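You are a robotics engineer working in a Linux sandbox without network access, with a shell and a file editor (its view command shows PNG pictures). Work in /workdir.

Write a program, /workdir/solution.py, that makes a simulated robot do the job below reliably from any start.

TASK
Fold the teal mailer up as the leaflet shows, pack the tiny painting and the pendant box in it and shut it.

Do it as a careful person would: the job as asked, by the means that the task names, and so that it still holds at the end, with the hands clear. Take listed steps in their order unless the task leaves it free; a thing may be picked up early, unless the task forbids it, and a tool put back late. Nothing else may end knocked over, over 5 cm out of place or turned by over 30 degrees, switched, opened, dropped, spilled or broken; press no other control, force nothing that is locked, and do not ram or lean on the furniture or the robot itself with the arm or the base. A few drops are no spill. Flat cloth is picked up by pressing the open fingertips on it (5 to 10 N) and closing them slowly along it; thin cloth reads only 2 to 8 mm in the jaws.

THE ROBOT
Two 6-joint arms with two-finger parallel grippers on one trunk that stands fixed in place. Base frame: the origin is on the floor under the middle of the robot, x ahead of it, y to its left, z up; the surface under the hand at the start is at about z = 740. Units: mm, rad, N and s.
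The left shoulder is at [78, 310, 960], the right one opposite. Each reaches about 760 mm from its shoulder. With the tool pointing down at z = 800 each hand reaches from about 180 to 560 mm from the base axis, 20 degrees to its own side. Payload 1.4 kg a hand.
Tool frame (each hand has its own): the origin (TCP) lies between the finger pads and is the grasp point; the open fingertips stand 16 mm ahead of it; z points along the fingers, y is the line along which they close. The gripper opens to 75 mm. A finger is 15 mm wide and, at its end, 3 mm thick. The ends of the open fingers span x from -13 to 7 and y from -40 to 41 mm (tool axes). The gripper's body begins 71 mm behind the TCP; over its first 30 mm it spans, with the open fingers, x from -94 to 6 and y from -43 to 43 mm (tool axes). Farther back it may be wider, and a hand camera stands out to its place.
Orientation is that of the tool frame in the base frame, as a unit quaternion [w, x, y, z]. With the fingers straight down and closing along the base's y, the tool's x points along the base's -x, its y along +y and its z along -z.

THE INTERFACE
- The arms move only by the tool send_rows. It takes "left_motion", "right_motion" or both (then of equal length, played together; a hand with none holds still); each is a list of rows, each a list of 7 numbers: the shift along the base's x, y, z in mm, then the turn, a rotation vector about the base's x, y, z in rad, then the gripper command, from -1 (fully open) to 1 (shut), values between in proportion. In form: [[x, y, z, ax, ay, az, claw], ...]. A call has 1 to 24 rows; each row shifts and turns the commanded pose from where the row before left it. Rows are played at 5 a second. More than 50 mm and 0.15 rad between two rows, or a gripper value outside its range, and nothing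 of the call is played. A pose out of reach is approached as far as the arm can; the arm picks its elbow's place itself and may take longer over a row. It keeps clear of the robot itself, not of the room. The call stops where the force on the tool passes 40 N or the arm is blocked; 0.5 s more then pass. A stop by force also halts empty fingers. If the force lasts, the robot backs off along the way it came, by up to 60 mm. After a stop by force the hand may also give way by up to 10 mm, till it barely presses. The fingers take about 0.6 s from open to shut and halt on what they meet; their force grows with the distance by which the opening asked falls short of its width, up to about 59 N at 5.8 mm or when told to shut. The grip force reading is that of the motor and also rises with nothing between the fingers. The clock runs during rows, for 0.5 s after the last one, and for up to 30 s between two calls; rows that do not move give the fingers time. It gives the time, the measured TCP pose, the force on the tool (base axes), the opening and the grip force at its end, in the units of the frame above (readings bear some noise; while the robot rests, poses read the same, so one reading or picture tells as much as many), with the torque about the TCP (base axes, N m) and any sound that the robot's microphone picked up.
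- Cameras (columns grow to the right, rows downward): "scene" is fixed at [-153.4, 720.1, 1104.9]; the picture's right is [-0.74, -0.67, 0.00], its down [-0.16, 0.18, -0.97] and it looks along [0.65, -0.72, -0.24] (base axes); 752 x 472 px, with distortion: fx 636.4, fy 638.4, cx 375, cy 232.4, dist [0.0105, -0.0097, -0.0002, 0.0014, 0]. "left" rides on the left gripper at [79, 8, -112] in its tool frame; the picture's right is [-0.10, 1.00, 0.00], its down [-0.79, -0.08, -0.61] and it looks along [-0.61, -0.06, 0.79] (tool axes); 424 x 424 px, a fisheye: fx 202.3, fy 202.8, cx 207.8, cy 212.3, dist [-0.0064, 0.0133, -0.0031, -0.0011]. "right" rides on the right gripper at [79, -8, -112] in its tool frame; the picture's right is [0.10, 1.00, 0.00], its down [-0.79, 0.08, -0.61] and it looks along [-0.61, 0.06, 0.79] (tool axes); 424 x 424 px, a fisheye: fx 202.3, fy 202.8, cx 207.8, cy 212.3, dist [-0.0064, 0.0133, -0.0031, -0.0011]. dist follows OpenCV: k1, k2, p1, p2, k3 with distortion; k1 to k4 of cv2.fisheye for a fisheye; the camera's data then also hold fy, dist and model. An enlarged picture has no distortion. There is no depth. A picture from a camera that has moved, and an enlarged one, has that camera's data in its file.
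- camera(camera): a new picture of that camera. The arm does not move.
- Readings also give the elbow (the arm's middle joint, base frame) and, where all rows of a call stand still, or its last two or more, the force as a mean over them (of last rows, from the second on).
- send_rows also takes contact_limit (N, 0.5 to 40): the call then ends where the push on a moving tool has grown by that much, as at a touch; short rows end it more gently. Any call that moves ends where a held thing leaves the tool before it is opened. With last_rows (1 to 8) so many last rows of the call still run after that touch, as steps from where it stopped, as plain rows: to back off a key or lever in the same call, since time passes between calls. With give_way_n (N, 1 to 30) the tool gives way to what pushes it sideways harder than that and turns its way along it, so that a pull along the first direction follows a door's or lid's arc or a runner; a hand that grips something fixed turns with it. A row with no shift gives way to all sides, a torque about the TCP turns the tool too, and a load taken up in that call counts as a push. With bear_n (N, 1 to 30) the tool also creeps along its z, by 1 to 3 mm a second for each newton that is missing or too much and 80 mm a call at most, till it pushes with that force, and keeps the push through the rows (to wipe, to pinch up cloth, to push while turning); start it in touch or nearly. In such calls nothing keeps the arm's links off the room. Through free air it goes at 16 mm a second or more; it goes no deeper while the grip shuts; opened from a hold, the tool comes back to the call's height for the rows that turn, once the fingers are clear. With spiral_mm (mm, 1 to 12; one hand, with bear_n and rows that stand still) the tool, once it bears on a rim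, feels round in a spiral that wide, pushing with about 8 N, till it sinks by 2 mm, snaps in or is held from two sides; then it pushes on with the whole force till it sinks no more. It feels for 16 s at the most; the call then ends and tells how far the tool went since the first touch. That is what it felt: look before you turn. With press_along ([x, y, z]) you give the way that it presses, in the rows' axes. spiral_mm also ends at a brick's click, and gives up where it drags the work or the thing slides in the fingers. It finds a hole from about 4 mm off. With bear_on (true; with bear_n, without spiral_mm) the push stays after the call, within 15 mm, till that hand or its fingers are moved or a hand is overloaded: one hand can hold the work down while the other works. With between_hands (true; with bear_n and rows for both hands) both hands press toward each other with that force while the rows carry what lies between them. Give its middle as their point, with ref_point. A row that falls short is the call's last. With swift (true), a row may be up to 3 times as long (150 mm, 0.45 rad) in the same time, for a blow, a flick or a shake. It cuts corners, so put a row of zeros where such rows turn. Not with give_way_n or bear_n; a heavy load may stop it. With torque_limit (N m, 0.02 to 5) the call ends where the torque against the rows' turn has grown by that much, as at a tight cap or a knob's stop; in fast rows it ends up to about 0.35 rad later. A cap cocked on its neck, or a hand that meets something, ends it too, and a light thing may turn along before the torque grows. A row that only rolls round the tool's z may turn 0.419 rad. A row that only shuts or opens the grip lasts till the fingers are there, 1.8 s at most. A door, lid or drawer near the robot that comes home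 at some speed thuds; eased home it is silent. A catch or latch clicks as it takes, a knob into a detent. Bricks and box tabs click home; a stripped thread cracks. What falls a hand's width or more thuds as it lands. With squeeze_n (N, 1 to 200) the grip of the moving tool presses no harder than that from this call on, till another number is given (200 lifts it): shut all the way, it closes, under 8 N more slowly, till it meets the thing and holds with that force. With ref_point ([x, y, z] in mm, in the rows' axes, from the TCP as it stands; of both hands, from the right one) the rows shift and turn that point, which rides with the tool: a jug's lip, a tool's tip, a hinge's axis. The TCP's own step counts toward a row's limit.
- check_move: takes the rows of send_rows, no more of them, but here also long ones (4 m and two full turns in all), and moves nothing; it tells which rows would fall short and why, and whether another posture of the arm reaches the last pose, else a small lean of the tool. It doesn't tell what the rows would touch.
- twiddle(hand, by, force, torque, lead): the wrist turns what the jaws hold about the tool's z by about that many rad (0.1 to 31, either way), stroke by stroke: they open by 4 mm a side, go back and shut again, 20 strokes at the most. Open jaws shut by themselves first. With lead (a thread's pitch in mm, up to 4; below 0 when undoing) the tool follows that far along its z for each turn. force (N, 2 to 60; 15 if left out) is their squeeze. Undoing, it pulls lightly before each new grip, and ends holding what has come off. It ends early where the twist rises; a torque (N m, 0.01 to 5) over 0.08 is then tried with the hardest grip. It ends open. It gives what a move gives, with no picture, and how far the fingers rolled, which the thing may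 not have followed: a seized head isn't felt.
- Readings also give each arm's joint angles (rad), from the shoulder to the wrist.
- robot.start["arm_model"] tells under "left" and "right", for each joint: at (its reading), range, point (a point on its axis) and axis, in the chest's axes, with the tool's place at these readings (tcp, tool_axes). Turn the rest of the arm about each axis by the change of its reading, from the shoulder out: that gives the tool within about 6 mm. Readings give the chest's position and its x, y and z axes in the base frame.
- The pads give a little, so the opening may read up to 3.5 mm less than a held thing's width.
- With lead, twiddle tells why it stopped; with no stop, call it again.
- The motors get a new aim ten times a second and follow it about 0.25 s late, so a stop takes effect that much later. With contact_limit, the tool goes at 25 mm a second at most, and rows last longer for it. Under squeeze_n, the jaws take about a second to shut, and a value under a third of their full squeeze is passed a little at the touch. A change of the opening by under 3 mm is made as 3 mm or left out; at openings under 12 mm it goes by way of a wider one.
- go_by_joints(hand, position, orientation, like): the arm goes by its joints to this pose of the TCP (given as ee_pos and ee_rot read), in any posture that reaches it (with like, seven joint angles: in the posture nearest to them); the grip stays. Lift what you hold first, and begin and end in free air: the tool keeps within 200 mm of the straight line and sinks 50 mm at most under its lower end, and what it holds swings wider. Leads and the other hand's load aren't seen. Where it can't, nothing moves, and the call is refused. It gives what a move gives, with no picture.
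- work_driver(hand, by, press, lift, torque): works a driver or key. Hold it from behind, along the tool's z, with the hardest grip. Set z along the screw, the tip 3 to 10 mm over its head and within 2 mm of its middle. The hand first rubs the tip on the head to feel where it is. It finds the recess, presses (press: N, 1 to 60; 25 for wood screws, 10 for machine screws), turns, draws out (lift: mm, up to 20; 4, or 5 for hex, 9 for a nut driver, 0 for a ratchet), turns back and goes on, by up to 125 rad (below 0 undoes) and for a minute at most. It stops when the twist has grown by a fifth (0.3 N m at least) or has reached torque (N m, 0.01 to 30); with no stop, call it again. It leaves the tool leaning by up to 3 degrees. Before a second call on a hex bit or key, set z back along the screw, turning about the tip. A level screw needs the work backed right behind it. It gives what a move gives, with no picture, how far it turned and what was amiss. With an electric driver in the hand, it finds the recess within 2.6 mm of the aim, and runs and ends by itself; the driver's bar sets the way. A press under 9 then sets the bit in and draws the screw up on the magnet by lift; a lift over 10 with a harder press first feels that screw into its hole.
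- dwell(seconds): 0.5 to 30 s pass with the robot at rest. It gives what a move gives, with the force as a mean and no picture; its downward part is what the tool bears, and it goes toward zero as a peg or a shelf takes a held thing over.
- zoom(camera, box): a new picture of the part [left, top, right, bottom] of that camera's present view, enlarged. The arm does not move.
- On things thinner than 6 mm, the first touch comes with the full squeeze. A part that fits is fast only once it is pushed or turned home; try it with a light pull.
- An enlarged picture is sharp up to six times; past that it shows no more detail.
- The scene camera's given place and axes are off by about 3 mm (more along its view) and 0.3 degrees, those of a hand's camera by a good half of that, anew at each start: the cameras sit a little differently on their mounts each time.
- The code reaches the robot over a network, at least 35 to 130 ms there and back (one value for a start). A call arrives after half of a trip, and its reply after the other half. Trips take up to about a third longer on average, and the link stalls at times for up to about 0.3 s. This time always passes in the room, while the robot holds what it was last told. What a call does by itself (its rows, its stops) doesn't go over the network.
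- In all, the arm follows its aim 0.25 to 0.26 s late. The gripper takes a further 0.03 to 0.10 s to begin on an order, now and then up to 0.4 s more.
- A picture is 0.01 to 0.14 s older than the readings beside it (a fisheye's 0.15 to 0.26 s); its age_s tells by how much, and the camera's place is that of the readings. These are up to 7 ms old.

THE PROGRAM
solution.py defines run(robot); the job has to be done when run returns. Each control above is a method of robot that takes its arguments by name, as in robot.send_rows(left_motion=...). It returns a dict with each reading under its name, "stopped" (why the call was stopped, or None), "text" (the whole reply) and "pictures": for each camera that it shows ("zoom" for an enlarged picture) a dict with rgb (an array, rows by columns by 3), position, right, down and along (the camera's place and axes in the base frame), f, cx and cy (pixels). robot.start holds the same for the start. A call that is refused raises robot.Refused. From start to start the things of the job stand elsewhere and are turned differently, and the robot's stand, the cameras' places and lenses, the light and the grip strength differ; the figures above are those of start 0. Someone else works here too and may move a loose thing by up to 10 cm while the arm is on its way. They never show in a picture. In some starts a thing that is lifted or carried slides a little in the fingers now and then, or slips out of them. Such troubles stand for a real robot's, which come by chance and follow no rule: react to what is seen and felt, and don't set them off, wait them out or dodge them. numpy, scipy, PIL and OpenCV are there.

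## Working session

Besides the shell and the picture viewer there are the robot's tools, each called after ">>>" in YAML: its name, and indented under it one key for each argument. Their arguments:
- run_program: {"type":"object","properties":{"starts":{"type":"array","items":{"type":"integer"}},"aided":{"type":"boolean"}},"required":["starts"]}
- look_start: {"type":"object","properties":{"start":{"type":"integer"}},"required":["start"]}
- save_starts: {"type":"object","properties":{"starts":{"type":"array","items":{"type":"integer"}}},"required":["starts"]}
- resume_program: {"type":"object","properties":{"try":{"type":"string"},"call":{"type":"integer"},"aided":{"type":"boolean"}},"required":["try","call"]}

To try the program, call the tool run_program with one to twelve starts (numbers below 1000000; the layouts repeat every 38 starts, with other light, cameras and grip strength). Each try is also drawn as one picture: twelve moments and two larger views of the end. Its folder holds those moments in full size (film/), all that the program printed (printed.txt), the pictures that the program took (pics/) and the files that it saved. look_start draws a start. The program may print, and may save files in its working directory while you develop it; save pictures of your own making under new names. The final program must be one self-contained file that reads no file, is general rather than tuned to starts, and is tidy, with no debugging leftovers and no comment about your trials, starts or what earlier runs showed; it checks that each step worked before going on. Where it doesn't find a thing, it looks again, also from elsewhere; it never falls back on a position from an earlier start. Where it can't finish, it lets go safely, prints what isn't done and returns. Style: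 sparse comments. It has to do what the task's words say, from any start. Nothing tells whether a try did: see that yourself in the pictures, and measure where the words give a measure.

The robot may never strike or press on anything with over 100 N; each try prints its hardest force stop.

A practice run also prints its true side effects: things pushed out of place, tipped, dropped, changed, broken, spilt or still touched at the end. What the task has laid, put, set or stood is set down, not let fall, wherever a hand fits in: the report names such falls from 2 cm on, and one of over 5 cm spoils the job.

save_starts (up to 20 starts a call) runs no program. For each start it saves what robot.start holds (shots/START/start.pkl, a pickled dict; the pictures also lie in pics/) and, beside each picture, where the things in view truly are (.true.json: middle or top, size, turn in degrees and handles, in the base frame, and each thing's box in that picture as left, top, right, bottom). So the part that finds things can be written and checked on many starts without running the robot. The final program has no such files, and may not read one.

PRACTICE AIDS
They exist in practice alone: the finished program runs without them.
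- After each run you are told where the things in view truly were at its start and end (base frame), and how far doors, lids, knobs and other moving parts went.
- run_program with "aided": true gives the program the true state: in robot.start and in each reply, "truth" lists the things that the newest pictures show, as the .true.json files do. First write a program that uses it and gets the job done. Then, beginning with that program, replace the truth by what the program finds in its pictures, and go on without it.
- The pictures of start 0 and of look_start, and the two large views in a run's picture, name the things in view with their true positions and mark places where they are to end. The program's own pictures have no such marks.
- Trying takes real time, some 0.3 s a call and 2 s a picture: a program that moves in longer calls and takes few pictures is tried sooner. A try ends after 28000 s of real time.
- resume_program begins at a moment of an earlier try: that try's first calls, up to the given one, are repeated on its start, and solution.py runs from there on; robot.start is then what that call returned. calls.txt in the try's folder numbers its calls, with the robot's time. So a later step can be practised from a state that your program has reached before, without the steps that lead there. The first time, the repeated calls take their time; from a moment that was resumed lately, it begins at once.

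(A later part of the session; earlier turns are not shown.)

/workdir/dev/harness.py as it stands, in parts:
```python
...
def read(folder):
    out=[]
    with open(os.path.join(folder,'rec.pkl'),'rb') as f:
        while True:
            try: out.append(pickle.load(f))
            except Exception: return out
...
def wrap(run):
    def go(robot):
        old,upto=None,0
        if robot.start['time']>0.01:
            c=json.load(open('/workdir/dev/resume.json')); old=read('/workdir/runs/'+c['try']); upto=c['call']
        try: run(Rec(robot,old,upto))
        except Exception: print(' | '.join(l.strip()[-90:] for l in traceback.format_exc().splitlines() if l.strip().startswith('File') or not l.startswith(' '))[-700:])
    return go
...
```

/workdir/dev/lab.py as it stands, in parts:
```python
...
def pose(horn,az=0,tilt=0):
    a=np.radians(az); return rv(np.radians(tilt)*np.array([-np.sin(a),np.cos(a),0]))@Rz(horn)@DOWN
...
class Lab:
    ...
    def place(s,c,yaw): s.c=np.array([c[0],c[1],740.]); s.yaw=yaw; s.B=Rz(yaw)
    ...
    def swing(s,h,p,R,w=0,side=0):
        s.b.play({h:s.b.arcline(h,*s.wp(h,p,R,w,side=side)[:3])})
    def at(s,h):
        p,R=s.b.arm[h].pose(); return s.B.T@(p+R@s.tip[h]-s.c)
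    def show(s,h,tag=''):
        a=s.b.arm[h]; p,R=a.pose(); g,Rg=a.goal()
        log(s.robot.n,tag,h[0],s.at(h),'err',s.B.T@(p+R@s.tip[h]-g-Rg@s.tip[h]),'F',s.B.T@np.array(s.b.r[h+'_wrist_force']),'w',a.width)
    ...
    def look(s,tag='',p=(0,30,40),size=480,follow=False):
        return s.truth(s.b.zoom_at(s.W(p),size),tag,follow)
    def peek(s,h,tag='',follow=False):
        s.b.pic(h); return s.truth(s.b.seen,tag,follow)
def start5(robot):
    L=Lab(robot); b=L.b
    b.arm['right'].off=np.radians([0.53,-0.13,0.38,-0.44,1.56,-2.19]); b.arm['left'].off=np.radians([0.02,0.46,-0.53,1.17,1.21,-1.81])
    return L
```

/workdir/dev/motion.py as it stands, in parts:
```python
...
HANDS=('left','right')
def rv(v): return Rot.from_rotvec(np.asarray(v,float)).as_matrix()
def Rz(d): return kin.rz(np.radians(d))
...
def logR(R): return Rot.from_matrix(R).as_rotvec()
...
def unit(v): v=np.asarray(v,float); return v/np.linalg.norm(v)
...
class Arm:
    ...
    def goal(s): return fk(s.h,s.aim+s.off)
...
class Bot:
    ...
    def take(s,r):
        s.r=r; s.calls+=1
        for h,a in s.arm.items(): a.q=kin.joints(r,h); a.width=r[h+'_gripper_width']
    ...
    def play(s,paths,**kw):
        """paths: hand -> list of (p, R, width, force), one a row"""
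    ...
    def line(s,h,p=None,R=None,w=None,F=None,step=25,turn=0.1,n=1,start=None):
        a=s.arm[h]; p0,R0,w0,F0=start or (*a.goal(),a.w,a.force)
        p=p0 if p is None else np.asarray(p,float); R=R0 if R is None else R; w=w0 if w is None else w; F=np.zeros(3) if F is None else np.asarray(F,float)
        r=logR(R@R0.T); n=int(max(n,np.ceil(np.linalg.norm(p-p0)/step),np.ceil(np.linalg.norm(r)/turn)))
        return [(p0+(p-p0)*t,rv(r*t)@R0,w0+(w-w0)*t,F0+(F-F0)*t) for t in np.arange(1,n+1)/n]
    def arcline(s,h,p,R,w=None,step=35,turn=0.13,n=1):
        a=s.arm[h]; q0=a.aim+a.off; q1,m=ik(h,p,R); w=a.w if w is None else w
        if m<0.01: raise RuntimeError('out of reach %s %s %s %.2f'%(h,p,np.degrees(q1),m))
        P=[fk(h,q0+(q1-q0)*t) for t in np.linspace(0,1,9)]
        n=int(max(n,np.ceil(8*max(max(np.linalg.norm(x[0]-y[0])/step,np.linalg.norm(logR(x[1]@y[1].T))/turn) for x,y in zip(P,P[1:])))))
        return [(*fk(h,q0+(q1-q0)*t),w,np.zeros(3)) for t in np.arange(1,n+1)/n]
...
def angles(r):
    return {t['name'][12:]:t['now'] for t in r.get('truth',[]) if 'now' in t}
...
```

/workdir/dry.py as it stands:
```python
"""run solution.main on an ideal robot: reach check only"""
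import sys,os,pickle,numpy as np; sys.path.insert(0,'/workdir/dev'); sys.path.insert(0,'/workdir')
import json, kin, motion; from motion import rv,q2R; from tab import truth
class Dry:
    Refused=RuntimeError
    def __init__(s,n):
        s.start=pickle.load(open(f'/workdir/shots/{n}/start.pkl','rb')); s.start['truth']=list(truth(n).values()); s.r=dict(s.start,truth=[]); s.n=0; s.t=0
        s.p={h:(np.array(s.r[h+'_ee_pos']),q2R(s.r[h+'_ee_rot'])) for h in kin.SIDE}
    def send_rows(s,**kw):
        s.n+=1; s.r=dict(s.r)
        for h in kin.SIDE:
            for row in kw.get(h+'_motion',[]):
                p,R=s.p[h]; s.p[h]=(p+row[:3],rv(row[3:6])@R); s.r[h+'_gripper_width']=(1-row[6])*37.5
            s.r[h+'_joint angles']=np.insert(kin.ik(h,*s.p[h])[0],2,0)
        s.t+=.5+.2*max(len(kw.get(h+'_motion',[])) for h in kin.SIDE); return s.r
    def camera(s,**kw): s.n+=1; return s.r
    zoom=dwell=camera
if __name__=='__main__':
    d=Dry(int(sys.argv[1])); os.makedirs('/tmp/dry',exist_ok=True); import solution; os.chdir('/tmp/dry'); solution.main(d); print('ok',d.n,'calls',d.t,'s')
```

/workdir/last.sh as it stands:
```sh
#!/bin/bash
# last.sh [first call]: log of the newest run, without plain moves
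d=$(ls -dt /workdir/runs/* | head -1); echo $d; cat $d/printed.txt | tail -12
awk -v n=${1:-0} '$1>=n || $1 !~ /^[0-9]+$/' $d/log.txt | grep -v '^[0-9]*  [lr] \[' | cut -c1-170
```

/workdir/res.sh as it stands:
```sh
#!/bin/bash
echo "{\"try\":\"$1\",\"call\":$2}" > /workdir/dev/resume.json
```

```bash
cd /workdir
cat > dev/steps.py <<'E'
from lab import *
OTHER={'left':'right','right':'left'}
HAND={1:'right',-1:'left'}
def mir(s): return (lambda u,v,z=0: np.array([s*u,v,z],float)),(lambda horn,az=0,tilt=0: pose(horn,az,tilt) if s>0 else pose(180-horn,180-az,tilt))
def hold(L,h,p,R,w=0,F=9,z=110):
    L.swing(h,(p[0],p[1],z),R,w); L.go(h,(p[0],p[1],18),R,w,n=5); L.go(h,(p[0],p[1],5),R,w,F=(0,0,-F),n=4,tag='hold')
def unhold(L,h,z=110):
    p=L.at(h); R=L.B.T@L.b.arm[h].goal()[1]; L.go(h,(p[0],p[1],z),R,L.b.arm[h].w)
def flick(L,h,edge,n,r,R,upto=42):
    """friction lift of a flat panel's edge; R: upright tool"""
    e=np.array(edge,float); side=np.sign(R[:,1]@n); w=75; T=lambda t:rv(np.radians(t)*np.cross(Z,n))@R
    L.swing(h,e+9*n+40*Z,T(4),w,side=side); L.go(h,e+9*n+12*Z,T(4),w,side=side,n=3)
    L.go(h,e+8*n,T(4),w,-.7*Z,side,n=3); L.go(h,e,T(4),w,-3*n-.5*Z,side,n=4,tag='edge')
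    P=[]
    for a in np.arange(6,upto+1,6):
        d=n*np.cos(np.radians(a))+Z*np.sin(np.radians(a)); P.append(L.wp(h,e-r*n+r*d,T(4-.55*a),w,-2.5*d,side))
    L.b.play({h:P}); L.show(h,'flick'); L.peek(h,'held')
    L.go(h,e+12*n+r*.8*Z,T(0),w,side=side,n=3); L.peek(h,'free',True)
def both(L,goals,**kw):
    b=L.b; P={h:b.line(h,*L.wp(h,*g),**kw) for h,g in goals.items()}; n=max(map(len,P.values())); kw['n']=n
    b.play({h:b.line(h,*L.wp(h,*g),**kw) for h,g in goals.items()})
def lean_for(h,tips,R,want=0.2):
    for t in range(0,60,4):
        d=np.mean(tips,0)-[60,300*SIDE[h],0]; Q=pose(0,np.degrees(np.arctan2(-d[1],-d[0])),t)@pose(0).T
        if all(ik(h,p-Q@r@[0,0,16],Q@r)[1]>want for p,r in zip(tips,R)): break
    return Q
def drag(L,spots,c,yaw,F=2,sq=3,horn=90):
    b=L.b; c0,y0=L.c[:2].copy(),L.yaw; yaw=y0+(yaw-y0+180)%360-180; n=int(max(np.linalg.norm(c-c0)/10,abs(yaw-y0)/3))+1
    S={h:np.array([*spots[h],0.]) for h in HANDS}; N={h:unit(S[h]-S[OTHER[h]]) for h in HANDS}
    T=[(np.array([*(c0+(c-c0)*t),740]),Rz(y0+(yaw-y0)*t)) for t in np.arange(n+1)/n]
    Q={h:lean_for(h,[o+B@(S[h]+10*N[h])+z*Z for o,B in T for z in(0,70)],[B@pose(horn) for o,B in T for z in(0,70)]) for h in HANDS}
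    def wp(h,i,out,z,F=np.zeros(3)):
        o,B=T[i]; R=Q[h]@B@pose(horn); return o+B@(S[h]+out*N[h])+z*Z-R@[0,0,16],R,0,F
    def go(i,out,z,f,sq,n):
        G={h:wp(h,i,out,z,-f*Z-sq*T[i][1]@N[h]) for h in HANDS}; n=max(len(b.line(h,*G[h],n=n)) for h in HANDS); b.play({h:b.line(h,*G[h],n=n) for h in HANDS})
    b.play({h:b.arcline(h,*wp(h,0,16,60)[:3]) for h in HANDS}); go(0,16,12,0,0,3); go(0,15,0,F/2,0,3); go(0,3,0,F,sq,4)
    b.play({h:[wp(h,i,3,0,-F*Z-sq*T[i][1]@N[h]+F*unit(wp(h,i,3,0)[0]-wp(h,i-1,3,0)[0])) for i in range(1,n+1)] for h in HANDS})
    L.place(c,yaw); L.show('left','dragged'); L.show('right','dragged')
    go(n,16,5,0,0,2); go(n,16,60,0,0,2)
    L.peek('left','dragged',True)
V=np.array([0,1.,0]); U=np.array([1.,0,0])
def path(L,h,pts,R,w=0,side=0,step=12,tag=''):
    b=L.b; P=[]; st=None
    for i,p in enumerate(pts):
        P+=b.line(h,*L.wp(h,p,R[i] if isinstance(R,list) else R,w[i] if isinstance(w,list) else w,side=side),step=step,start=st); st=P[-1]
    ok=b.play({h:P}); L.show(h,tag); return ok
def about(n,r,a,off,u=0,hinge=54):
    """point at radius r on a wall bent by a (outward direction n), off outside it"""
    d=n*np.cos(np.radians(a))+Z*np.sin(np.radians(a)); m=n*np.sin(np.radians(a))-Z*np.cos(np.radians(a))
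    return hinge*n+1.5*Z+r*d+off*m+u*U
def back_wall(L,s):
    """s=+1: lid to the robot's right (yaw 180)"""
    h,o=HAND[s],HAND[-s]; b=L.b; X,O=mir(s)
    hold(L,o,X(0,135),O(180,-80,50),z=70)
    flick(L,h,X(0,270.3),V,53,O(180))
    unhold(L,o,50); hold(L,o,X(0,-32),O(180,-85,58),z=50)
    R=O(180,90,55)
    L.go(h,X(0,290,45),R,0); L.go(h,X(0,285,12),R,0,n=3); L.go(h,X(0,283,2.5),R,0,-.5*Z,n=3); L.go(h,X(0,250,2.5),R,0,-.5*Z,n=4)
    path(L,h,[X(0,240,25),X(0,225,60)],R); L.peek(h,'under tuck')
    path(L,h,[X(0,195,80),X(0,160,75)],R); L.look('under lid')
    path(L,h,[X(0,120,50),about(V,46,50,4)],R); L.look('under back')
    A=np.arange(56,147,6); Rs=[O(180,90,np.interp(a,[60,140],[55,20])) for a in A]
    path(L,h,[about(V,46,a,4) for a in A],Rs,tag='over'); L.look('over')
    b.take(L.robot.dwell(seconds=10))
    path(L,h,[about(V,46,a,4) for a in A[::-3]]+[X(0,130,30),X(0,230,40)],Rs[::-3]+[R,R]); L.look('back done',follow=True)
def front_wall(L,s):
    h,o=HAND[s],HAND[-s]; b=L.b; X,O=mir(s)
    unhold(L,o,60); L.go(o,X(0,-170,60),O(180,-90,20),75)
    L.go(h,X(170,200,80),O(180,60,35),0); L.go(h,X(170,40,100),O(180,10,35),0)
    hold(L,h,X(50,25),O(180,20,35),z=90)
    flick(L,o,X(-35,-113),-V,59,O(180),36)
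    R=O(180,-90,50)
    L.go(o,X(-35,-133,40),R,0); L.go(o,X(-35,-128,12),R,0,n=3); L.go(o,X(-35,-126,2.5),R,0,-.5*Z,n=3); L.go(o,X(-35,-103,2.5),R,0,-.5*Z,n=4)
    A=np.arange(14,147,6); Rs=[O(180,-90,np.interp(a,[60,140],[50,20])) for a in A]
    path(L,o,[about(-V,48,a,4,-35*s) for a in A],Rs,tag='over'); L.look('over')
    path(L,o,[about(-V,48,a,4,-35*s) for a in A[:6:-3]]+[X(-35,-130,60)],Rs[:6:-3]+[R]); L.look('front done',follow=True)
E
cat > solution.py <<'E'
import sys; sys.path.insert(0,'/workdir/dev')
from steps import *; import harness
def main(robot):
    L=start5(robot); b=L.b
    drag(L,{'left':(-134.7,78),'right':(134.7,78)},np.array([385,20]),-145)
    drag(L,{'left':(0,-102.5),'right':(0,270.3)},np.array([395,70]),180,horn=180)
    back_wall(L,1)
    front_wall(L,1)
run=harness.wrap(main)
E
python3 dry.py 5 2>&1 | tail -4
```

```text
ok 69 calls 97.29999999999995 s
```

>>> run_program:
  starts: [5]
  aided: true

```text
start 5: the program ran to its end; ended at 114 s after 69 calls; force stops 0; side effects: post box is still touched; picture: runs/026_start5/film.png
truly, at the start (base frame, mm): teal mailer middle [424.0, -20.0, 741.0], turned -95.0 degrees; tiny painting middle [520.0, 312.0, 748.0], turned -130.0 degrees; teal mailer inside top [428.0, -20.0, 743.0], turned -95.0 degrees; pendant box middle [666.0, -204.0, 749.0], turned -121.0 degrees; teal mailer right inner wall middle [408.0, -202.0, 741.0], turned to 0.0 degrees (shut 90.0, open 0.0); teal mailer right wall top middle [411.0, -170.0, 741.0], turned to 0.0 degrees (shut 90.0, open 0.0); teal mailer left inner wall middle [440.0, 162.0, 741.0], turned to 0.0 degrees (shut 90.0, open 0.0); teal mailer right front ear middle [333.0, -121.0, 741.0], turned to -0.0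 degrees (shut 90.0, open 0.0); teal mailer right outer wall middle [414.0, -137.0, 741.0], turned to -0.0 degrees (shut 90.0, open 0.0); teal mailer left wall top middle [437.0, 130.0, 741.0], turned to 0.0 degrees (shut 90.0, open 0.0); teal mailer left front ear middle [352.0, 96.0, 741.0], turned to -0.0 degrees (shut 90.0, open 0.0)
truly, at the end (base frame, mm): teal mailer middle [404.0, 65.0, 741.0], turned 178.0 degrees; tiny painting middle [520.0, 312.0, 748.0], turned -130.0 degrees; teal mailer inside top [404.0, 61.0, 743.0], turned 178.0 degrees; pendant box middle [666.0, -204.0, 749.0], turned -121.0 degrees; teal mailer right back ear middle [293.0, -13.0, 742.0], turned to 0.5 degrees (shut 90.0, open 0.0); teal mailer right outer wall middle [286.0, 70.0, 741.0], turned to 0.0 degrees (shut 90.0, open 0.0); teal mailer back wall middle [401.0, -18.0, 741.0], turned to 0.0 degrees (shut 90.0, open 0.0); teal mailer front wall middle [407.0, 148.0, 742.0], turned to 0.8 degrees (shut 90.0, open 0.0); teal mailer right wall top middle [253.0, 71.0, 742.0], turned to 0.0 degrees (shut 90.0, open 0.0); teal mailer left front ear middle [516.0, 143.0, 742.0], turned to 0.0 degrees (shut 90.0, open 0.0); teal mailer right inner wall middle [221.0, 72.0, 742.0], turned to 0.0 degrees (shut 90.0, open 0.0); teal mailer right front ear middle [299.0, 151.0, 742.0], turned to 0.0 degrees (shut 90.0, open 0.0); teal mailer right lid wing middle [299.0, -97.0, 742.0], turned to 0.0 degrees (shut 90.0, open 0.0); teal mailer lid middle [398.0, -100.0, 742.0], turned to 0.0 degrees (shut 90.0, open 0.0); teal mailer left back ear middle [510.0, -21.0, 742.0], turned to 0.0 degrees (shut 90.0, open 0.0); teal mailer left outer wall middle [522.0, 61.0, 742.0], turned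 to 0.0 degrees (shut 90.0, open 0.0)
truly, parts that move: teal mailer right inner wall turns from 90 (shut) to 0 (open) degrees: 0 at the start, 0 to 0 on the way, 0 at the end; teal mailer right wall top turns from 90 (shut) to 0 (open) degrees: 0 at the start, 0 to 0 on the way, 0 at the end; teal mailer left inner wall turns from 90 (shut) to 0 (open) degrees: 0 at the start, 0 to 0 on the way, 0 at the end; teal mailer right front ear turns from 90 (shut) to 0 (open) degrees: -0 at the start, -0 to -0 on the way, 0 at the end; teal mailer right outer wall turns from 90 (shut) to 0 (open) degrees: -0 at the start, -0 to -0 on the way, 0 at the end; teal mailer left wall top turns from 90 (shut) to 0 (open) degrees: 0 at the start, 0 to 0 on the way, 0 at the end; teal mailer left front ear turns from 90 (shut) to 0 (open) degrees: -0 at the start, -0 to -0 on the way, 0 at the end; teal mailer right back ear turns from 90 (shut) to 0 (open) degrees: 0 at the start, 0 to 0.5 on the way, 0.5 at the end
```

```bash
cd /workdir; ./last.sh
```

```text
/workdir/runs/026_start5
5 dragged l [-134.6   68.5   -0.2] err [ 3.1 -9.5 -0.2] F [-1.6 -6.   4.6] w 0.0
5 dragged r [136.2  69.3   0.7] err [-1.5 -8.7  0.7] F [-1.6  0.7 -0.5] w 0.0
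8     dragged ([384.0, 17.0, 742.0], -143.0, 0) 
13 dragged l [  -5.8 -102.4   -1.3] err [-5.8  3.1 -1.3] F [ 2.5 -2.3  0.5] w 0.0
13 dragged r [  2.7 278.6   0.5] err [2.7 5.3 0.5] F [-3.1  2.9  1.1] w 0.0
16     dragged ([402.0, 65.0, 742.0], 179.0, 0) 
19 hold l [  4.7 134.4   1.3] err [ 4.7 -0.6 -3.7] F [ 2.  -3.2 11.3] w 0.0
23 edge r [ -0.2 270.4  -0.9] err [-0.2  0.1 -0.9] F [ 2.3  4.9 -0.4] w 75.1
24 flick r [ -4.  242.1  26.7] err [ -4.  -14.6  -8.7] F [1.7 1.8 0.6] w 75.1
25     held ([402.0, 65.0, 742.0], 179.0, 0) 
27     free ([402.0, 65.0, 742.0], 179.0, 0) 
31 hold l [ -0.4 -37.1   0.3] err [-0.4 -5.1 -4.7] F [ 2.2 -1.8  9.5] w 0.0
37     under tuck ([402.0, 68.0, 741.0], 180.0, 0) 
39     under lid ([402.0, 68.0, 741.0], 180.0, 0) 
41     under back ([402.0, 68.0, 741.0], 180.0, 0) 
42 over r [-3.1 13.7 30.4] err [-3.1 -4.4 -0.1] F [2.2 2.4 0.3] w 0.0
43     over ([402.0, 68.0, 741.0], 180.0, 0) 
46     back done ([402.0, 68.0, 741.0], 180.0, 0) 
53 hold r [53.8 32.9  6.2] err [3.8 7.9 1.2] F [ 4.8  2.4 20.3] w 0.0
57 edge l [ -34.6 -114.2   -0.7] err [ 0.4 -1.2 -0.7] F [ 2.5 -4.3  0.7] w 75.1
58 flick l [-40.1 -83.9  26.6] err [-5.1 17.8 -8.1] F [ 3.2 -2.2  0.5] w 75.1
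59     held ([403.0, 67.0, 741.0], 179.0, 0) 
61     free ([403.0, 67.0, 741.0], 179.0, 0) 
66 over l [-37.8 -14.1  31.1] err [-2.8  2.3 -0.6] F [ 2.9 -1.2  0.9] w 0.0
67     over ([404.0, 65.0, 741.0], 178.0, 0) 
69     front done ([404.0, 65.0, 741.0], 178.0, 0) 
```

```bash
cd /workdir; cat >> dev/steps.py <<'E'
def flick_slow(L,h,edge,n,r,R,upto=42):
    e=np.array(edge,float); side=np.sign(R[:,1]@n); w=75; T=lambda t:rv(np.radians(t)*np.cross(Z,n))@R
    L.swing(h,e+9*n+40*Z,T(4),w,side=side); L.go(h,e+9*n+12*Z,T(4),w,side=side,n=3)
    L.go(h,e+8*n,T(4),w,-.7*Z,side,n=3); L.go(h,e,T(4),w,-3*n-.5*Z,side,n=4,tag='edge')
    if edge[1]>0: return flick_rest(L,h,e,n,r,T,w,side,upto)
    L.look('edge',e+8*Z,110)
    for a in (2,4,6,9,12,15,18,22):
        d=n*np.cos(np.radians(a))+Z*np.sin(np.radians(a)); L.b.play({h:[L.wp(h,e-r*n+r*d,T(4-.55*a),w,-2.5*d,side)]}); L.show(h,'a%d'%a)
        log('   tilt',np.degrees(logR(L.B.T@L.b.arm[h].pose()[1]@R.T)))
        L.look('a%d'%a,e+8*Z,110)
    raise SystemError
def flick_rest(L,h,e,n,r,T,w,side,upto):
    P=[]
    for a in np.arange(6,upto+1,6):
        d=n*np.cos(np.radians(a))+Z*np.sin(np.radians(a)); P.append(L.wp(h,e-r*n+r*d,T(4-.55*a),w,-2.5*d,side))
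    L.b.play({h:P}); L.show(h,'flick'); L.peek(h,'held')
    L.go(h,e+12*n+r*.8*Z,T(0),w,side=side,n=3); L.peek(h,'free',True)
flick=flick_slow
E
./res.sh 026_start5 57
```

```text
(no output)
```

>>> resume_program:
  try: "026_start5"
  call: 57
  aided: true

```text
start 5: the program ran to its end; ended at 103 s after 17 calls; force stops 0; side effects: post box is still touched; picture: runs/027_start5/film.png
truly, at the start (base frame, mm): teal mailer middle [424.0, -20.0, 741.0], turned -95.0 degrees; tiny painting middle [520.0, 312.0, 748.0], turned -130.0 degrees; teal mailer inside top [428.0, -20.0, 743.0], turned -95.0 degrees; pendant box middle [666.0, -204.0, 749.0], turned -121.0 degrees; teal mailer right inner wall middle [408.0, -202.0, 741.0], turned to 0.0 degrees (shut 90.0, open 0.0); teal mailer right wall top middle [411.0, -170.0, 741.0], turned to 0.0 degrees (shut 90.0, open 0.0); teal mailer left inner wall middle [440.0, 162.0, 741.0], turned to 0.0 degrees (shut 90.0, open 0.0); teal mailer right front ear middle [333.0, -121.0, 741.0], turned to -0.0 degrees (shut 90.0, open 0.0); teal mailer right outer wall middle [414.0, -137.0, 741.0], turned to -0.0 degrees (shut 90.0, open 0.0); teal mailer left wall top middle [437.0, 130.0, 741.0], turned to 0.0 degrees (shut 90.0, open 0.0); teal mailer left front ear middle [352.0, 96.0, 741.0], turned to -0.0 degrees (shut 90.0, open 0.0)
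truly, at the end (base frame, mm): teal mailer middle [403.0, 67.0, 741.0], turned 179.0 degrees; tiny painting middle [520.0, 312.0, 748.0], turned -130.0 degrees; teal mailer inside top [403.0, 63.0, 743.0], turned 179.0 degrees; pendant box middle [666.0, -204.0, 749.0], turned -121.0 degrees; teal mailer front wall middle [404.0, 151.0, 742.0], turned to 1.0 degrees (shut 90.0, open 0.0); teal mailer right back ear middle [293.0, -14.0, 742.0], turned to 0.5 degrees (shut 90.0, open 0.0); teal mailer right outer wall middle [285.0, 69.0, 742.0], turned to 0.0 degrees (shut 90.0, open 0.0); teal mailer back wall middle [402.0, -16.0, 741.0], turned to 0.0 degrees (shut 90.0, open 0.0); teal mailer left front ear middle [512.0, 148.0, 742.0], turned to 0.0 degrees (shut 90.0, open 0.0); teal mailer left outer wall middle [521.0, 66.0, 742.0], turned to 0.0 degrees (shut 90.0, open 0.0); teal mailer right wall top middle [252.0, 69.0, 742.0], turned to 0.0 degrees (shut 90.0, open 0.0); teal mailer left wall top middle [554.0, 66.0, 742.0], turned to 0.0 degrees (shut 90.0, open 0.0); teal mailer right inner wall middle [220.0, 69.0, 742.0], turned to 0.0 degrees (shut 90.0, open 0.0); teal mailer right front ear middle [295.0, 151.0, 742.0], turned to 0.0 degrees (shut 90.0, open 0.0); teal mailer right lid wing middle [302.0, -98.0, 742.0], turned to 0.0 degrees (shut 90.0, open 0.0); teal mailer lid middle [401.0, -98.0, 742.0], turned to 0.0 degrees (shut 90.0, open 0.0)
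truly, parts that move: teal mailer right inner wall turns from 90 (shut) to 0 (open) degrees: 0 at the start, 0 to 0 on the way, 0 at the end; teal mailer right wall top turns from 90 (shut) to 0 (open) degrees: 0 at the start, 0 to 0 on the way, 0 at the end; teal mailer left inner wall turns from 90 (shut) to 0 (open) degrees: 0 at the start, 0 to 0 on the way, 0 at the end; teal mailer right front ear turns from 90 (shut) to 0 (open) degrees: -0 at the start, -0 to -0 on the way, 0 at the end; teal mailer right outer wall turns from 90 (shut) to 0 (open) degrees: -0 at the start, -0 to -0 on the way, 0 at the end; teal mailer left wall top turns from 90 (shut) to 0 (open) degrees: 0 at the start, 0 to 0 on the way, 0 at the end; teal mailer left front ear turns from 90 (shut) to 0 (open) degrees: -0 at the start, -0 to -0 on the way, 0 at the end; teal mailer right back ear turns from 90 (shut) to 0 (open) degrees: 0 at the start, 0 to 0.5 on the way, 0.5 at the end
Traceback (most recent call last): | File "/workdir/dev/harness.py", line 34, in go | File "solution.py", line 8, in main | File "/workdir/dev/steps.py", line 71, in front_wall | File "/workdir/dev/steps.py", line 87, in flick_slow | SystemError
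```

```bash
cd /workdir; ./last.sh 57; d=$(ls -dt runs/*|head -1); ls $d/pics | grep png; cat mont.py
```

```text
/workdir/runs/027_start5
Traceback (most recent call last): | File "/workdir/dev/harness.py", line 34, in go | File "solution.py", line 8, in main | File "/workdir/dev/steps.py", line 71, in front_wall | File "/workdir/dev/steps.py", line 87, in flick_slow | SystemError
57 edge l [ -34.6 -114.2   -0.7] err [ 0.4 -1.2 -0.7] F [ 2.5 -4.3  0.7] w 75.1
58     edge ([402.0, 68.0, 741.0], 180.0, 0) 
59 a2 l [ -34.4 -113.8   -0. ] err [ 0.6 -0.8 -2.1] F [ 2.9 -3.9  0.3] w 75.1
   tilt [2.8 0.  0.2]
60     a2 ([402.0, 68.0, 741.0], 180.0, 0) 
61 a4 l [ -34.  -113.9    1.7] err [ 1.  -1.  -2.4] F [ 3.4 -4.3 -0.5] w 75.1
   tilt [ 1.6 -0.4  0.1]
62     a4 ([402.0, 68.0, 741.0], 180.0, 0) front=2
63 a6 l [ -34.2 -113.6    2.6] err [ 0.8 -0.9 -3.6] F [ 3.5 -3.7  0. ] w 75.1
   tilt [ 0.8 -0.1  0.2]
64     a6 ([403.0, 68.0, 742.0], 180.0, 0) front=3
65 a9 l [ -36.7 -102.8    6.8] err [-1.7  9.5 -2.4] F [ 3.3 -1.3  1.1] w 75.1
   tilt [ 0.1  0.3 -0.3]
66     a9 ([403.0, 67.0, 741.0], 179.0, 0) 
67 a12 l [-39.2 -97.5  10.5] err [-4.2 14.3 -1.8] F [ 2.6 -1.6  1.6] w 75.1
   tilt [0.1 0.8 0.2]
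68     a12 ([403.0, 67.0, 741.0], 179.0, 0) 
69 a15 l [-39.7 -95.8  12.6] err [-4.7 15.2 -2.7] F [ 3.8 -1.5  0.1] w 75.1
   tilt [-1.5  0.8  0. ]
70     a15 ([403.0, 67.0, 741.0], 179.0, 0) 
71 a18 l [-38. -95.  15.] err [-3.  15.1 -3.2] F [ 3.4 -2.1  1.1] w 75.1
   tilt [-3.4  0.8  0.2]
72     a18 ([403.0, 67.0, 741.0], 179.0, 0) 
73 a22 l [-40.1 -92.5  18.6] err [-5.1 16.2 -3.5] F [ 2.8 -1.4  0.9] w 75.1
   tilt [-5.3  1.   0.1]
74     a22 ([403.0, 67.0, 741.0], 179.0, 0) 
074_zoom.png
076_zoom.png
078_zoom.png
080_zoom.png
082_zoom.png
084_zoom.png
087_zoom.png
089_zoom.png
091_zoom.png
import sys
from PIL import Image,ImageDraw
def mont(files,out,cols=2,scale=1.0):
    ims=[Image.open(f).convert('RGB') for f in files]
    ims=[i.resize((int(i.width*scale),int(i.height*scale)),Image.LANCZOS) for i in ims]
    w=max(i.width for i in ims);h=max(i.height for i in ims)
    W=Image.new('RGB',(w*cols,h*((len(ims)+cols-1)//cols)))
    for k,(i,f) in enumerate(zip(ims,files)):
        d=ImageDraw.Draw(i); d.rectangle((0,0,170,13),fill='black'); d.text((2,1),'/'.join(f.split('/')[-3::2]),fill='yellow')
        W.paste(i,(w*(k%cols),h*(k//cols)))
    W.save(out)
if __name__=='__main__':
    mont(sys.argv[4:],sys.argv[1],int(sys.argv[2]),float(sys.argv[3]))
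```

```bash
cd /workdir; python3 mont.py v/a.png 2 0.9 runs/027_start5/pics/0{74,78,80,82}_zoom.png
```

```text
(no output)
```

View /workdir/v/a.png

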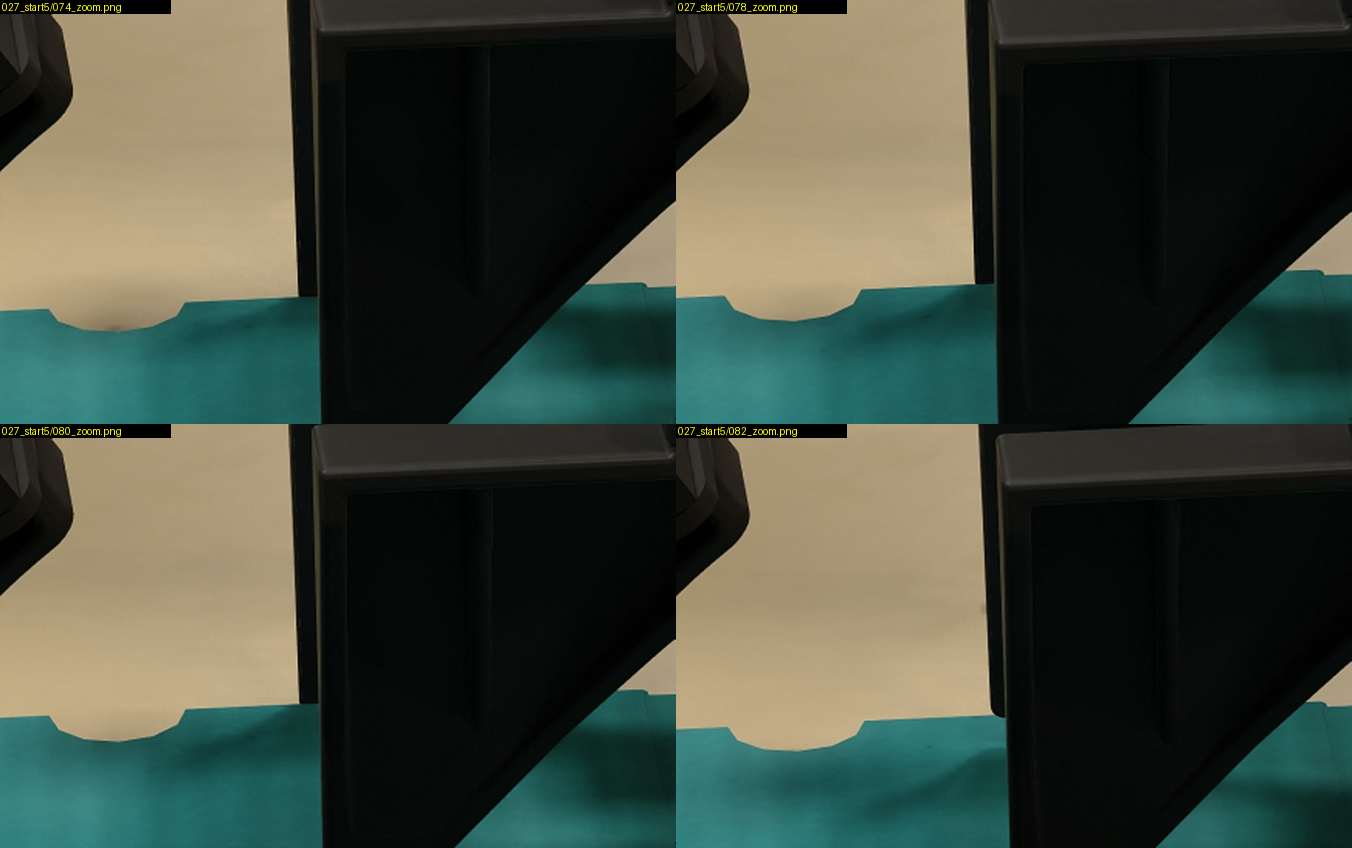

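```bash
cd /workdir; cat >> dev/steps.py <<'E'
def flick_slow(L,h,edge,n,r,R,upto=42):
    e=np.array(edge,float); side=np.sign(R[:,1]@n); w=75; T=lambda t:rv(np.radians(t)*np.cross(Z,n))@R
    L.swing(h,e+9*n+40*Z,T(4),w,side=side); L.go(h,e+9*n+12*Z,T(4),w,side=side,n=3)
    L.go(h,e+8*n,T(4),w,-.7*Z,side,n=3); L.go(h,e,T(4),w,-3*n-.5*Z,side,n=4,tag='edge')
    if edge[1]>0: return flick_rest(L,h,e,n,r,T,w,side,upto)
    for i,(t,f,p) in enumerate([(4,3,.5),(4,1.5,.5),(4,6,.5),(12,3,.5),(20,3,.5),(12,3,3),(8,1.5,2)]):
        if i:
            L.go(h,e+9*n+12*Z,T(t),w,side=side,n=3); L.go(h,e+8*n,T(t),w,-p*Z,side,n=3); L.go(h,e,T(t),w,-f*n-p*Z,side,n=4)
        z0=L.at(h); L.b.play({h:[L.wp(h,e+8*Z,T(t),w,-f*n,side)]}); t0=L.b.r['time']; out=[]; z1=L.at(h)
        for k in range(4):
            L.b.pic(h); out.append('%.1f:%s'%(L.b.seen['time']-t0,angles(L.b.seen).get('front wall'))); L.b.take(L.robot.dwell(seconds=.5+k))
        log(L.robot.n,(t,f,p),z0,z1,L.at(h),*out)
flick=flick_slow
E
sed -i 's/^    R=O(180,-90,50)$/    raise SystemExit\n    R=O(180,-90,50)/' dev/steps.py; sed -i 's/except Exception: print/except SystemExit: pass\n        except Exception: print/' dev/harness.py; ./res.sh 026_start5 57
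```

```text
(no output)
```

>>> resume_program:
  try: "026_start5"
  call: 57
  aided: true

```text
start 5: the program ran to its end; ended at 97 s after 2 calls; force stops 0; side effects: post box is still touched; picture: runs/028_start5/film.png
truly, at the start (base frame, mm): teal mailer middle [424.0, -20.0, 741.0], turned -95.0 degrees; tiny painting middle [520.0, 312.0, 748.0], turned -130.0 degrees; teal mailer inside top [428.0, -20.0, 743.0], turned -95.0 degrees; pendant box middle [666.0, -204.0, 749.0], turned -121.0 degrees; teal mailer right inner wall middle [408.0, -202.0, 741.0], turned to 0.0 degrees (shut 90.0, open 0.0); teal mailer right wall top middle [411.0, -170.0, 741.0], turned to 0.0 degrees (shut 90.0, open 0.0); teal mailer left inner wall middle [440.0, 162.0, 741.0], turned to 0.0 degrees (shut 90.0, open 0.0); teal mailer right front ear middle [333.0, -121.0, 741.0], turned to -0.0 degrees (shut 90.0, open 0.0); teal mailer right outer wall middle [414.0, -137.0, 741.0], turned to -0.0 degrees (shut 90.0, open 0.0); teal mailer left wall top middle [437.0, 130.0, 741.0], turned to 0.0 degrees (shut 90.0, open 0.0); teal mailer left front ear middle [352.0, 96.0, 741.0], turned to -0.0 degrees (shut 90.0, open 0.0)
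truly, at the end (base frame, mm): teal mailer middle [403.0, 67.0, 741.0], turned 179.0 degrees; tiny painting middle [520.0, 312.0, 748.0], turned -130.0 degrees; teal mailer inside top [403.0, 63.0, 743.0], turned 179.0 degrees; pendant box middle [666.0, -204.0, 749.0], turned -121.0 degrees; teal mailer front wall middle [403.0, 151.0, 743.0], turned to 2.4 degrees (shut 90.0, open 0.0); teal mailer right back ear middle [293.0, -14.0, 742.0], turned to 0.5 degrees (shut 90.0, open 0.0); teal mailer right outer wall middle [285.0, 68.0, 742.0], turned to 0.0 degrees (shut 90.0, open 0.0); teal mailer left front ear middle [512.0, 148.0, 743.0], turned to 0.0 degrees (shut 90.0, open 0.0); teal mailer back wall middle [402.0, -16.0, 742.0], turned to 0.0 degrees (shut 90.0, open 0.0); teal mailer right wall top middle [252.0, 69.0, 742.0], turned to 0.0 degrees (shut 90.0, open 0.0); teal mailer left outer wall middle [521.0, 66.0, 742.0], turned to 0.0 degrees (shut 90.0, open 0.0); teal mailer right inner wall middle [219.0, 69.0, 742.0], turned to 0.0 degrees (shut 90.0, open 0.0); teal mailer right front ear middle [295.0, 150.0, 743.0], turned to 0.0 degrees (shut 90.0, open 0.0); teal mailer right lid wing middle [302.0, -98.0, 742.0], turned to 0.0 degrees (shut 90.0, open 0.0); teal mailer left wall top middle [553.0, 66.0, 742.0], turned to 0.0 degrees (shut 90.0, open 0.0); teal mailer lid middle [401.0, -98.0, 742.0], turned to 0.0 degrees (shut 90.0, open 0.0)
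truly, parts that move: teal mailer right inner wall turns from 90 (shut) to 0 (open) degrees: 0 at the start, 0 to 0 on the way, 0 at the end; teal mailer right wall top turns from 90 (shut) to 0 (open) degrees: 0 at the start, 0 to 0 on the way, 0 at the end; teal mailer left inner wall turns from 90 (shut) to 0 (open) degrees: 0 at the start, 0 to 0 on the way, 0 at the end; teal mailer right front ear turns from 90 (shut) to 0 (open) degrees: -0 at the start, -0 to -0 on the way, 0 at the end; teal mailer right outer wall turns from 90 (shut) to 0 (open) degrees: -0 at the start, -0 to -0 on the way, 0 at the end; teal mailer left wall top turns from 90 (shut) to 0 (open) degrees: 0 at the start, 0 to 0 on the way, 0 at the end; teal mailer left front ear turns from 90 (shut) to 0 (open) degrees: -0 at the start, -0 to -0 on the way, 0 at the end; teal mailer front wall turns from 90 (shut) to 0 (open) degrees: 0 at the start, 0 to 4.1 on the way, 2.4 at the end
Traceback (most recent call last): | File "/workdir/dev/harness.py", line 34, in go | File "solution.py", line 8, in main | File "/workdir/dev/steps.py", line 71, in front_wall | File "/workdir/dev/steps.py", line 106, in flick_slow | KeyError: 'time'
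```

```bash
cd /workdir; ./last.sh 57
```

```text
/workdir/runs/028_start5
Traceback (most recent call last): | File "/workdir/dev/harness.py", line 34, in go | File "solution.py", line 8, in main | File "/workdir/dev/steps.py", line 71, in front_wall | File "/workdir/dev/steps.py", line 106, in flick_slow | KeyError: 'time'
57 edge l [ -34.6 -114.2   -0.7] err [ 0.4 -1.2 -0.7] F [ 2.5 -4.3  0.7] w 75.1
```

```bash
cd /workdir; sed -i "s/L.b.seen\['time'\]-t0/L.b.r['time']-t0/" dev/steps.py
```

```text
(no output)
```

>>> resume_program:
  try: "026_start5"
  call: 57
  aided: true

```text
start 5: the program ran to its end; ended at 198 s after 81 calls; force stops 0; side effects: post box is still touched; picture: runs/029_start5/film.png
truly, at the start (base frame, mm): teal mailer middle [424.0, -20.0, 741.0], turned -95.0 degrees; tiny painting middle [520.0, 312.0, 748.0], turned -130.0 degrees; teal mailer inside top [428.0, -20.0, 743.0], turned -95.0 degrees; pendant box middle [666.0, -204.0, 749.0], turned -121.0 degrees; teal mailer right inner wall middle [408.0, -202.0, 741.0], turned to 0.0 degrees (shut 90.0, open 0.0); teal mailer right wall top middle [411.0, -170.0, 741.0], turned to 0.0 degrees (shut 90.0, open 0.0); teal mailer left inner wall middle [440.0, 162.0, 741.0], turned to 0.0 degrees (shut 90.0, open 0.0); teal mailer right front ear middle [333.0, -121.0, 741.0], turned to -0.0 degrees (shut 90.0, open 0.0); teal mailer right outer wall middle [414.0, -137.0, 741.0], turned to -0.0 degrees (shut 90.0, open 0.0); teal mailer left wall top middle [437.0, 130.0, 741.0], turned to 0.0 degrees (shut 90.0, open 0.0); teal mailer left front ear middle [352.0, 96.0, 741.0], turned to -0.0 degrees (shut 90.0, open 0.0)
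truly, at the end (base frame, mm): teal mailer middle [408.0, 61.0, 741.0], turned 174.0 degrees; tiny painting middle [520.0, 312.0, 748.0], turned -130.0 degrees; teal mailer inside top [408.0, 57.0, 743.0], turned 174.0 degrees; pendant box middle [666.0, -204.0, 749.0], turned -121.0 degrees; teal mailer front wall middle [416.0, 144.0, 742.0], turned to 1.2 degrees (shut 90.0, open 0.0); teal mailer right back ear middle [292.0, -10.0, 742.0], turned to 0.5 degrees (shut 90.0, open 0.0); teal mailer right outer wall middle [291.0, 73.0, 742.0], turned to 0.0 degrees (shut 90.0, open 0.0); teal mailer back wall middle [400.0, -22.0, 741.0], turned to 0.0 degrees (shut 90.0, open 0.0); teal mailer left front ear middle [524.0, 132.0, 742.0], turned to 0.0 degrees (shut 90.0, open 0.0); teal mailer right wall top middle [258.0, 76.0, 742.0], turned to 0.0 degrees (shut 90.0, open 0.0); teal mailer left outer wall middle [526.0, 50.0, 742.0], turned to -0.0 degrees (shut 90.0, open 0.0); teal mailer right inner wall middle [226.0, 79.0, 742.0], turned to 0.0 degrees (shut 90.0, open 0.0); teal mailer right front ear middle [308.0, 153.0, 742.0], turned to 0.0 degrees (shut 90.0, open 0.0); teal mailer right lid wing middle [294.0, -94.0, 742.0], turned to 0.0 degrees (shut 90.0, open 0.0); teal mailer lid middle [392.0, -104.0, 742.0], turned to 0.0 degrees (shut 90.0, open 0.0); teal mailer left wall top middle [559.0, 47.0, 742.0], turned to 0.0 degrees (shut 90.0, open 0.0)
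truly, parts that move: teal mailer right inner wall turns from 90 (shut) to 0 (open) degrees: 0 at the start, 0 to 0 on the way, 0 at the end; teal mailer right wall top turns from 90 (shut) to 0 (open) degrees: 0 at the start, 0 to 0 on the way, 0 at the end; teal mailer left inner wall turns from 90 (shut) to 0 (open) degrees: 0 at the start, 0 to 0 on the way, 0 at the end; teal mailer right front ear turns from 90 (shut) to 0 (open) degrees: -0 at the start, -0 to -0 on the way, 0 at the end; teal mailer right outer wall turns from 90 (shut) to 0 (open) degrees: -0 at the start, -0 to -0 on the way, 0 at the end; teal mailer left wall top turns from 90 (shut) to 0 (open) degrees: 0 at the start, 0 to 0 on the way, 0 at the end; teal mailer left front ear turns from 90 (shut) to 0 (open) degrees: -0 at the start, -0 to -0 on the way, 0 at the end; teal mailer front wall turns from 90 (shut) to 0 (open) degrees: 0 at the start, 0 to 8.4 on the way, 1.2 at the end
```

```bash
cd /workdir; ./last.sh 57
```

```text
/workdir/runs/029_start5
57 edge l [ -34.6 -114.2   -0.7] err [ 0.4 -1.2 -0.7] F [ 2.5 -4.3  0.7] w 75.1
66 (4, 3, 0.5) [ -34.6 -114.2   -0.7] [ -35.6 -113.7    5.4] [-36.  -98.   10.9] 0.0:4.1 1.1:0.9 3.3:0.9 6.4:0.9
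78 (4, 1.5, 0.5) [ -33.9 -114.4   -1.4] [ -34.8 -114.2    5.3] [ -40.3 -107.2   12.7] 0.0:1.1 1.1:1.1 3.3:1.1 6.4:1.1
90 (4, 6, 0.5) [ -38.2 -109.5   -0.7] [ -42.7 -106.7    7.5] [ -47.2 -102.9    9.3] 0.0:8.1 1.2:8.2 3.3:8.2 6.4:8.2
102 (12, 3, 0.5) [ -35.7 -106.    -0.5] [ -36.8 -105.7    5.2] [-38.7 -96.4  12. ] 0.0:4.3 1.2:0.9 3.3:0.9 6.4:0.9
114 (20, 3, 0.5) [ -35.1 -106.3    0.1] [ -35.7 -104.7    6.8] [-38.9 -98.4  13.6] 0.0:1.2 1.2:1.2 3.3:1.2 6.5:1.2
126 (12, 3, 3) [ -33.5 -119.5   -0.9] [ -34.7 -103.     9.2] [ -38.7 -100.8   13.8] 0.0:1.2 1.2:1.2 3.3:1.2 6.4:1.2
138 (8, 1.5, 2) [ -31.5 -117.8   -1.2] [ -43.4 -105.8   11.4] [ -44.2 -103.9   12.9] 0.0:1.2 1.1:1.2 3.2:1.2 6.4:1.2
```

```bash
cd /workdir
python3 - <<'E'
s=open('dev/steps.py').read()
s=s[:s.index('def flick_slow')]
a=s.index('def flick('); b=s.index('def both(')
s=s[:a]+'''def flick(L,h,edge,n,r,R,upto,F,extra=0):
    """friction lift of a flat panel's edge while the other hand presses the base; R: upright tool"""
    b=L.b; o=OTHER[h]; e=np.array(edge,float); side=np.sign(R[:,1]@n); w=75; R=rv(np.radians(5)*np.cross(Z,n))@R
    L.swing(h,e+9*n+40*Z,R,w,side=side); L.go(h,e+9*n+12*Z,R,w,side=side,n=3)
    L.go(h,e+8*n,R,w,-.7*Z,side,n=3); L.go(h,e,R,w,-2*n-.5*Z,side,n=3)
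    F0=b.arm[o].force; g=b.arm[o].goal()
    b.play({h:b.line(h,*L.wp(h,e,R,w,-F*n-.5*Z,side),n=3),o:b.line(o,F=F0+L.B@n*F*.4,n=3)}); L.show(h,'edge'); L.show(o)
    P=[]; k=int(np.radians(upto)*r/7)+1
    for a in np.arange(1,k+1)*upto/k:
        d=n*np.cos(np.radians(a))+Z*np.sin(np.radians(a)); t=np.radians(a+min(a,extra)); f=n*np.cos(t)+Z*np.sin(t)
        P.append(L.wp(h,e-r*n+r*d,R,w,-F*f+.2*F*(Z*np.cos(t)-n*np.sin(t)),side))
    b.play({h:P}); L.show(h,'flick'); L.look('held')
    p=L.at(h); b.play({h:b.line(h,*L.wp(h,p+8*d,R,w,side=side),n=3),o:b.line(o,F=F0,n=3)})
    L.go(h,e+20*n+p[2]*Z,R,w,side=side,n=3); L.look('free',follow=True)
'''+s[b:]
a=s.index('def back_wall(')
s=s[:a]+'''def back_wall(L,s):
    """s=+1: lid to the robot's right (yaw 180)"""
    h,o=HAND[s],HAND[-s]; b=L.b; X,O=mir(s)
    hold(L,o,X(0,-20),O(180,-85,55),F=10,z=60)
    flick(L,h,X(0,270.3),V,216,O(180),32,4,8)
    R=O(180,90,55)
    L.go(h,X(0,295,20),R,0); L.go(h,X(0,290,6),R,0,n=3); L.go(h,X(0,255,6),R,0,n=3)
    A=np.arange(8,147,4); Rs=[O(180,90,np.interp(a,[70,140],[55,15])) for a in A]
    P=[about(V,np.interp(a,[8,60,90],[200,170,100]),a,4) for a in A]
    path(L,h,P[:12],Rs[:12],step=20); L.look('50'); path(L,h,P[12:22],Rs[12:22],step=20); L.look('92')
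    path(L,h,P[22:],Rs[22:],tag='over'); L.look('over')
    b.take(L.robot.dwell(seconds=10))
    path(L,h,[about(V,100,a,4) for a in A[:9:-3]]+[X(0,170,50),X(0,260,50)],Rs[:9:-3]+[R,R],step=25); L.look('back done',follow=True)
def front_wall(L,s):
    h,o=HAND[s],HAND[-s]; b=L.b; X,O=mir(s)
    unhold(L,o,60); L.go(o,X(0,-170,60),O(180,-90,20),75)
    L.go(h,X(190,200,80),O(180,60,35),0); L.go(h,X(190,40,100),O(180,10,35),0)
    hold(L,h,X(45,15),O(180,10,30),z=90,F=20)
    flick(L,o,X(35,-113),-V,59,O(180),34,10)
    R=O(180,-90,50)
    L.go(o,X(35,-133,40),R,0); L.go(o,X(35,-128,12),R,0,n=3); L.go(o,X(35,-126,2.5),R,0,-.5*Z,n=3); L.go(o,X(35,-103,2.5),R,0,-.5*Z,n=4)
    A=np.arange(14,147,6); Rs=[O(180,-90,np.interp(a,[60,140],[50,30])) for a in A]
    path(L,o,[about(-V,48,a,4,35*s) for a in A],Rs,tag='over'); L.look('over')
    path(L,o,[about(-V,48,a,4,35*s) for a in A[:6:-3]]+[X(35,-130,60)],Rs[:6:-3]+[R]); L.look('front done',follow=True)
'''
open('dev/steps.py','w').write(s)
E
python3 dry.py 5 2>&1 | tail -4; ./res.sh 026_start5 16
```

```text
ok 66 calls 94.69999999999996 s
```

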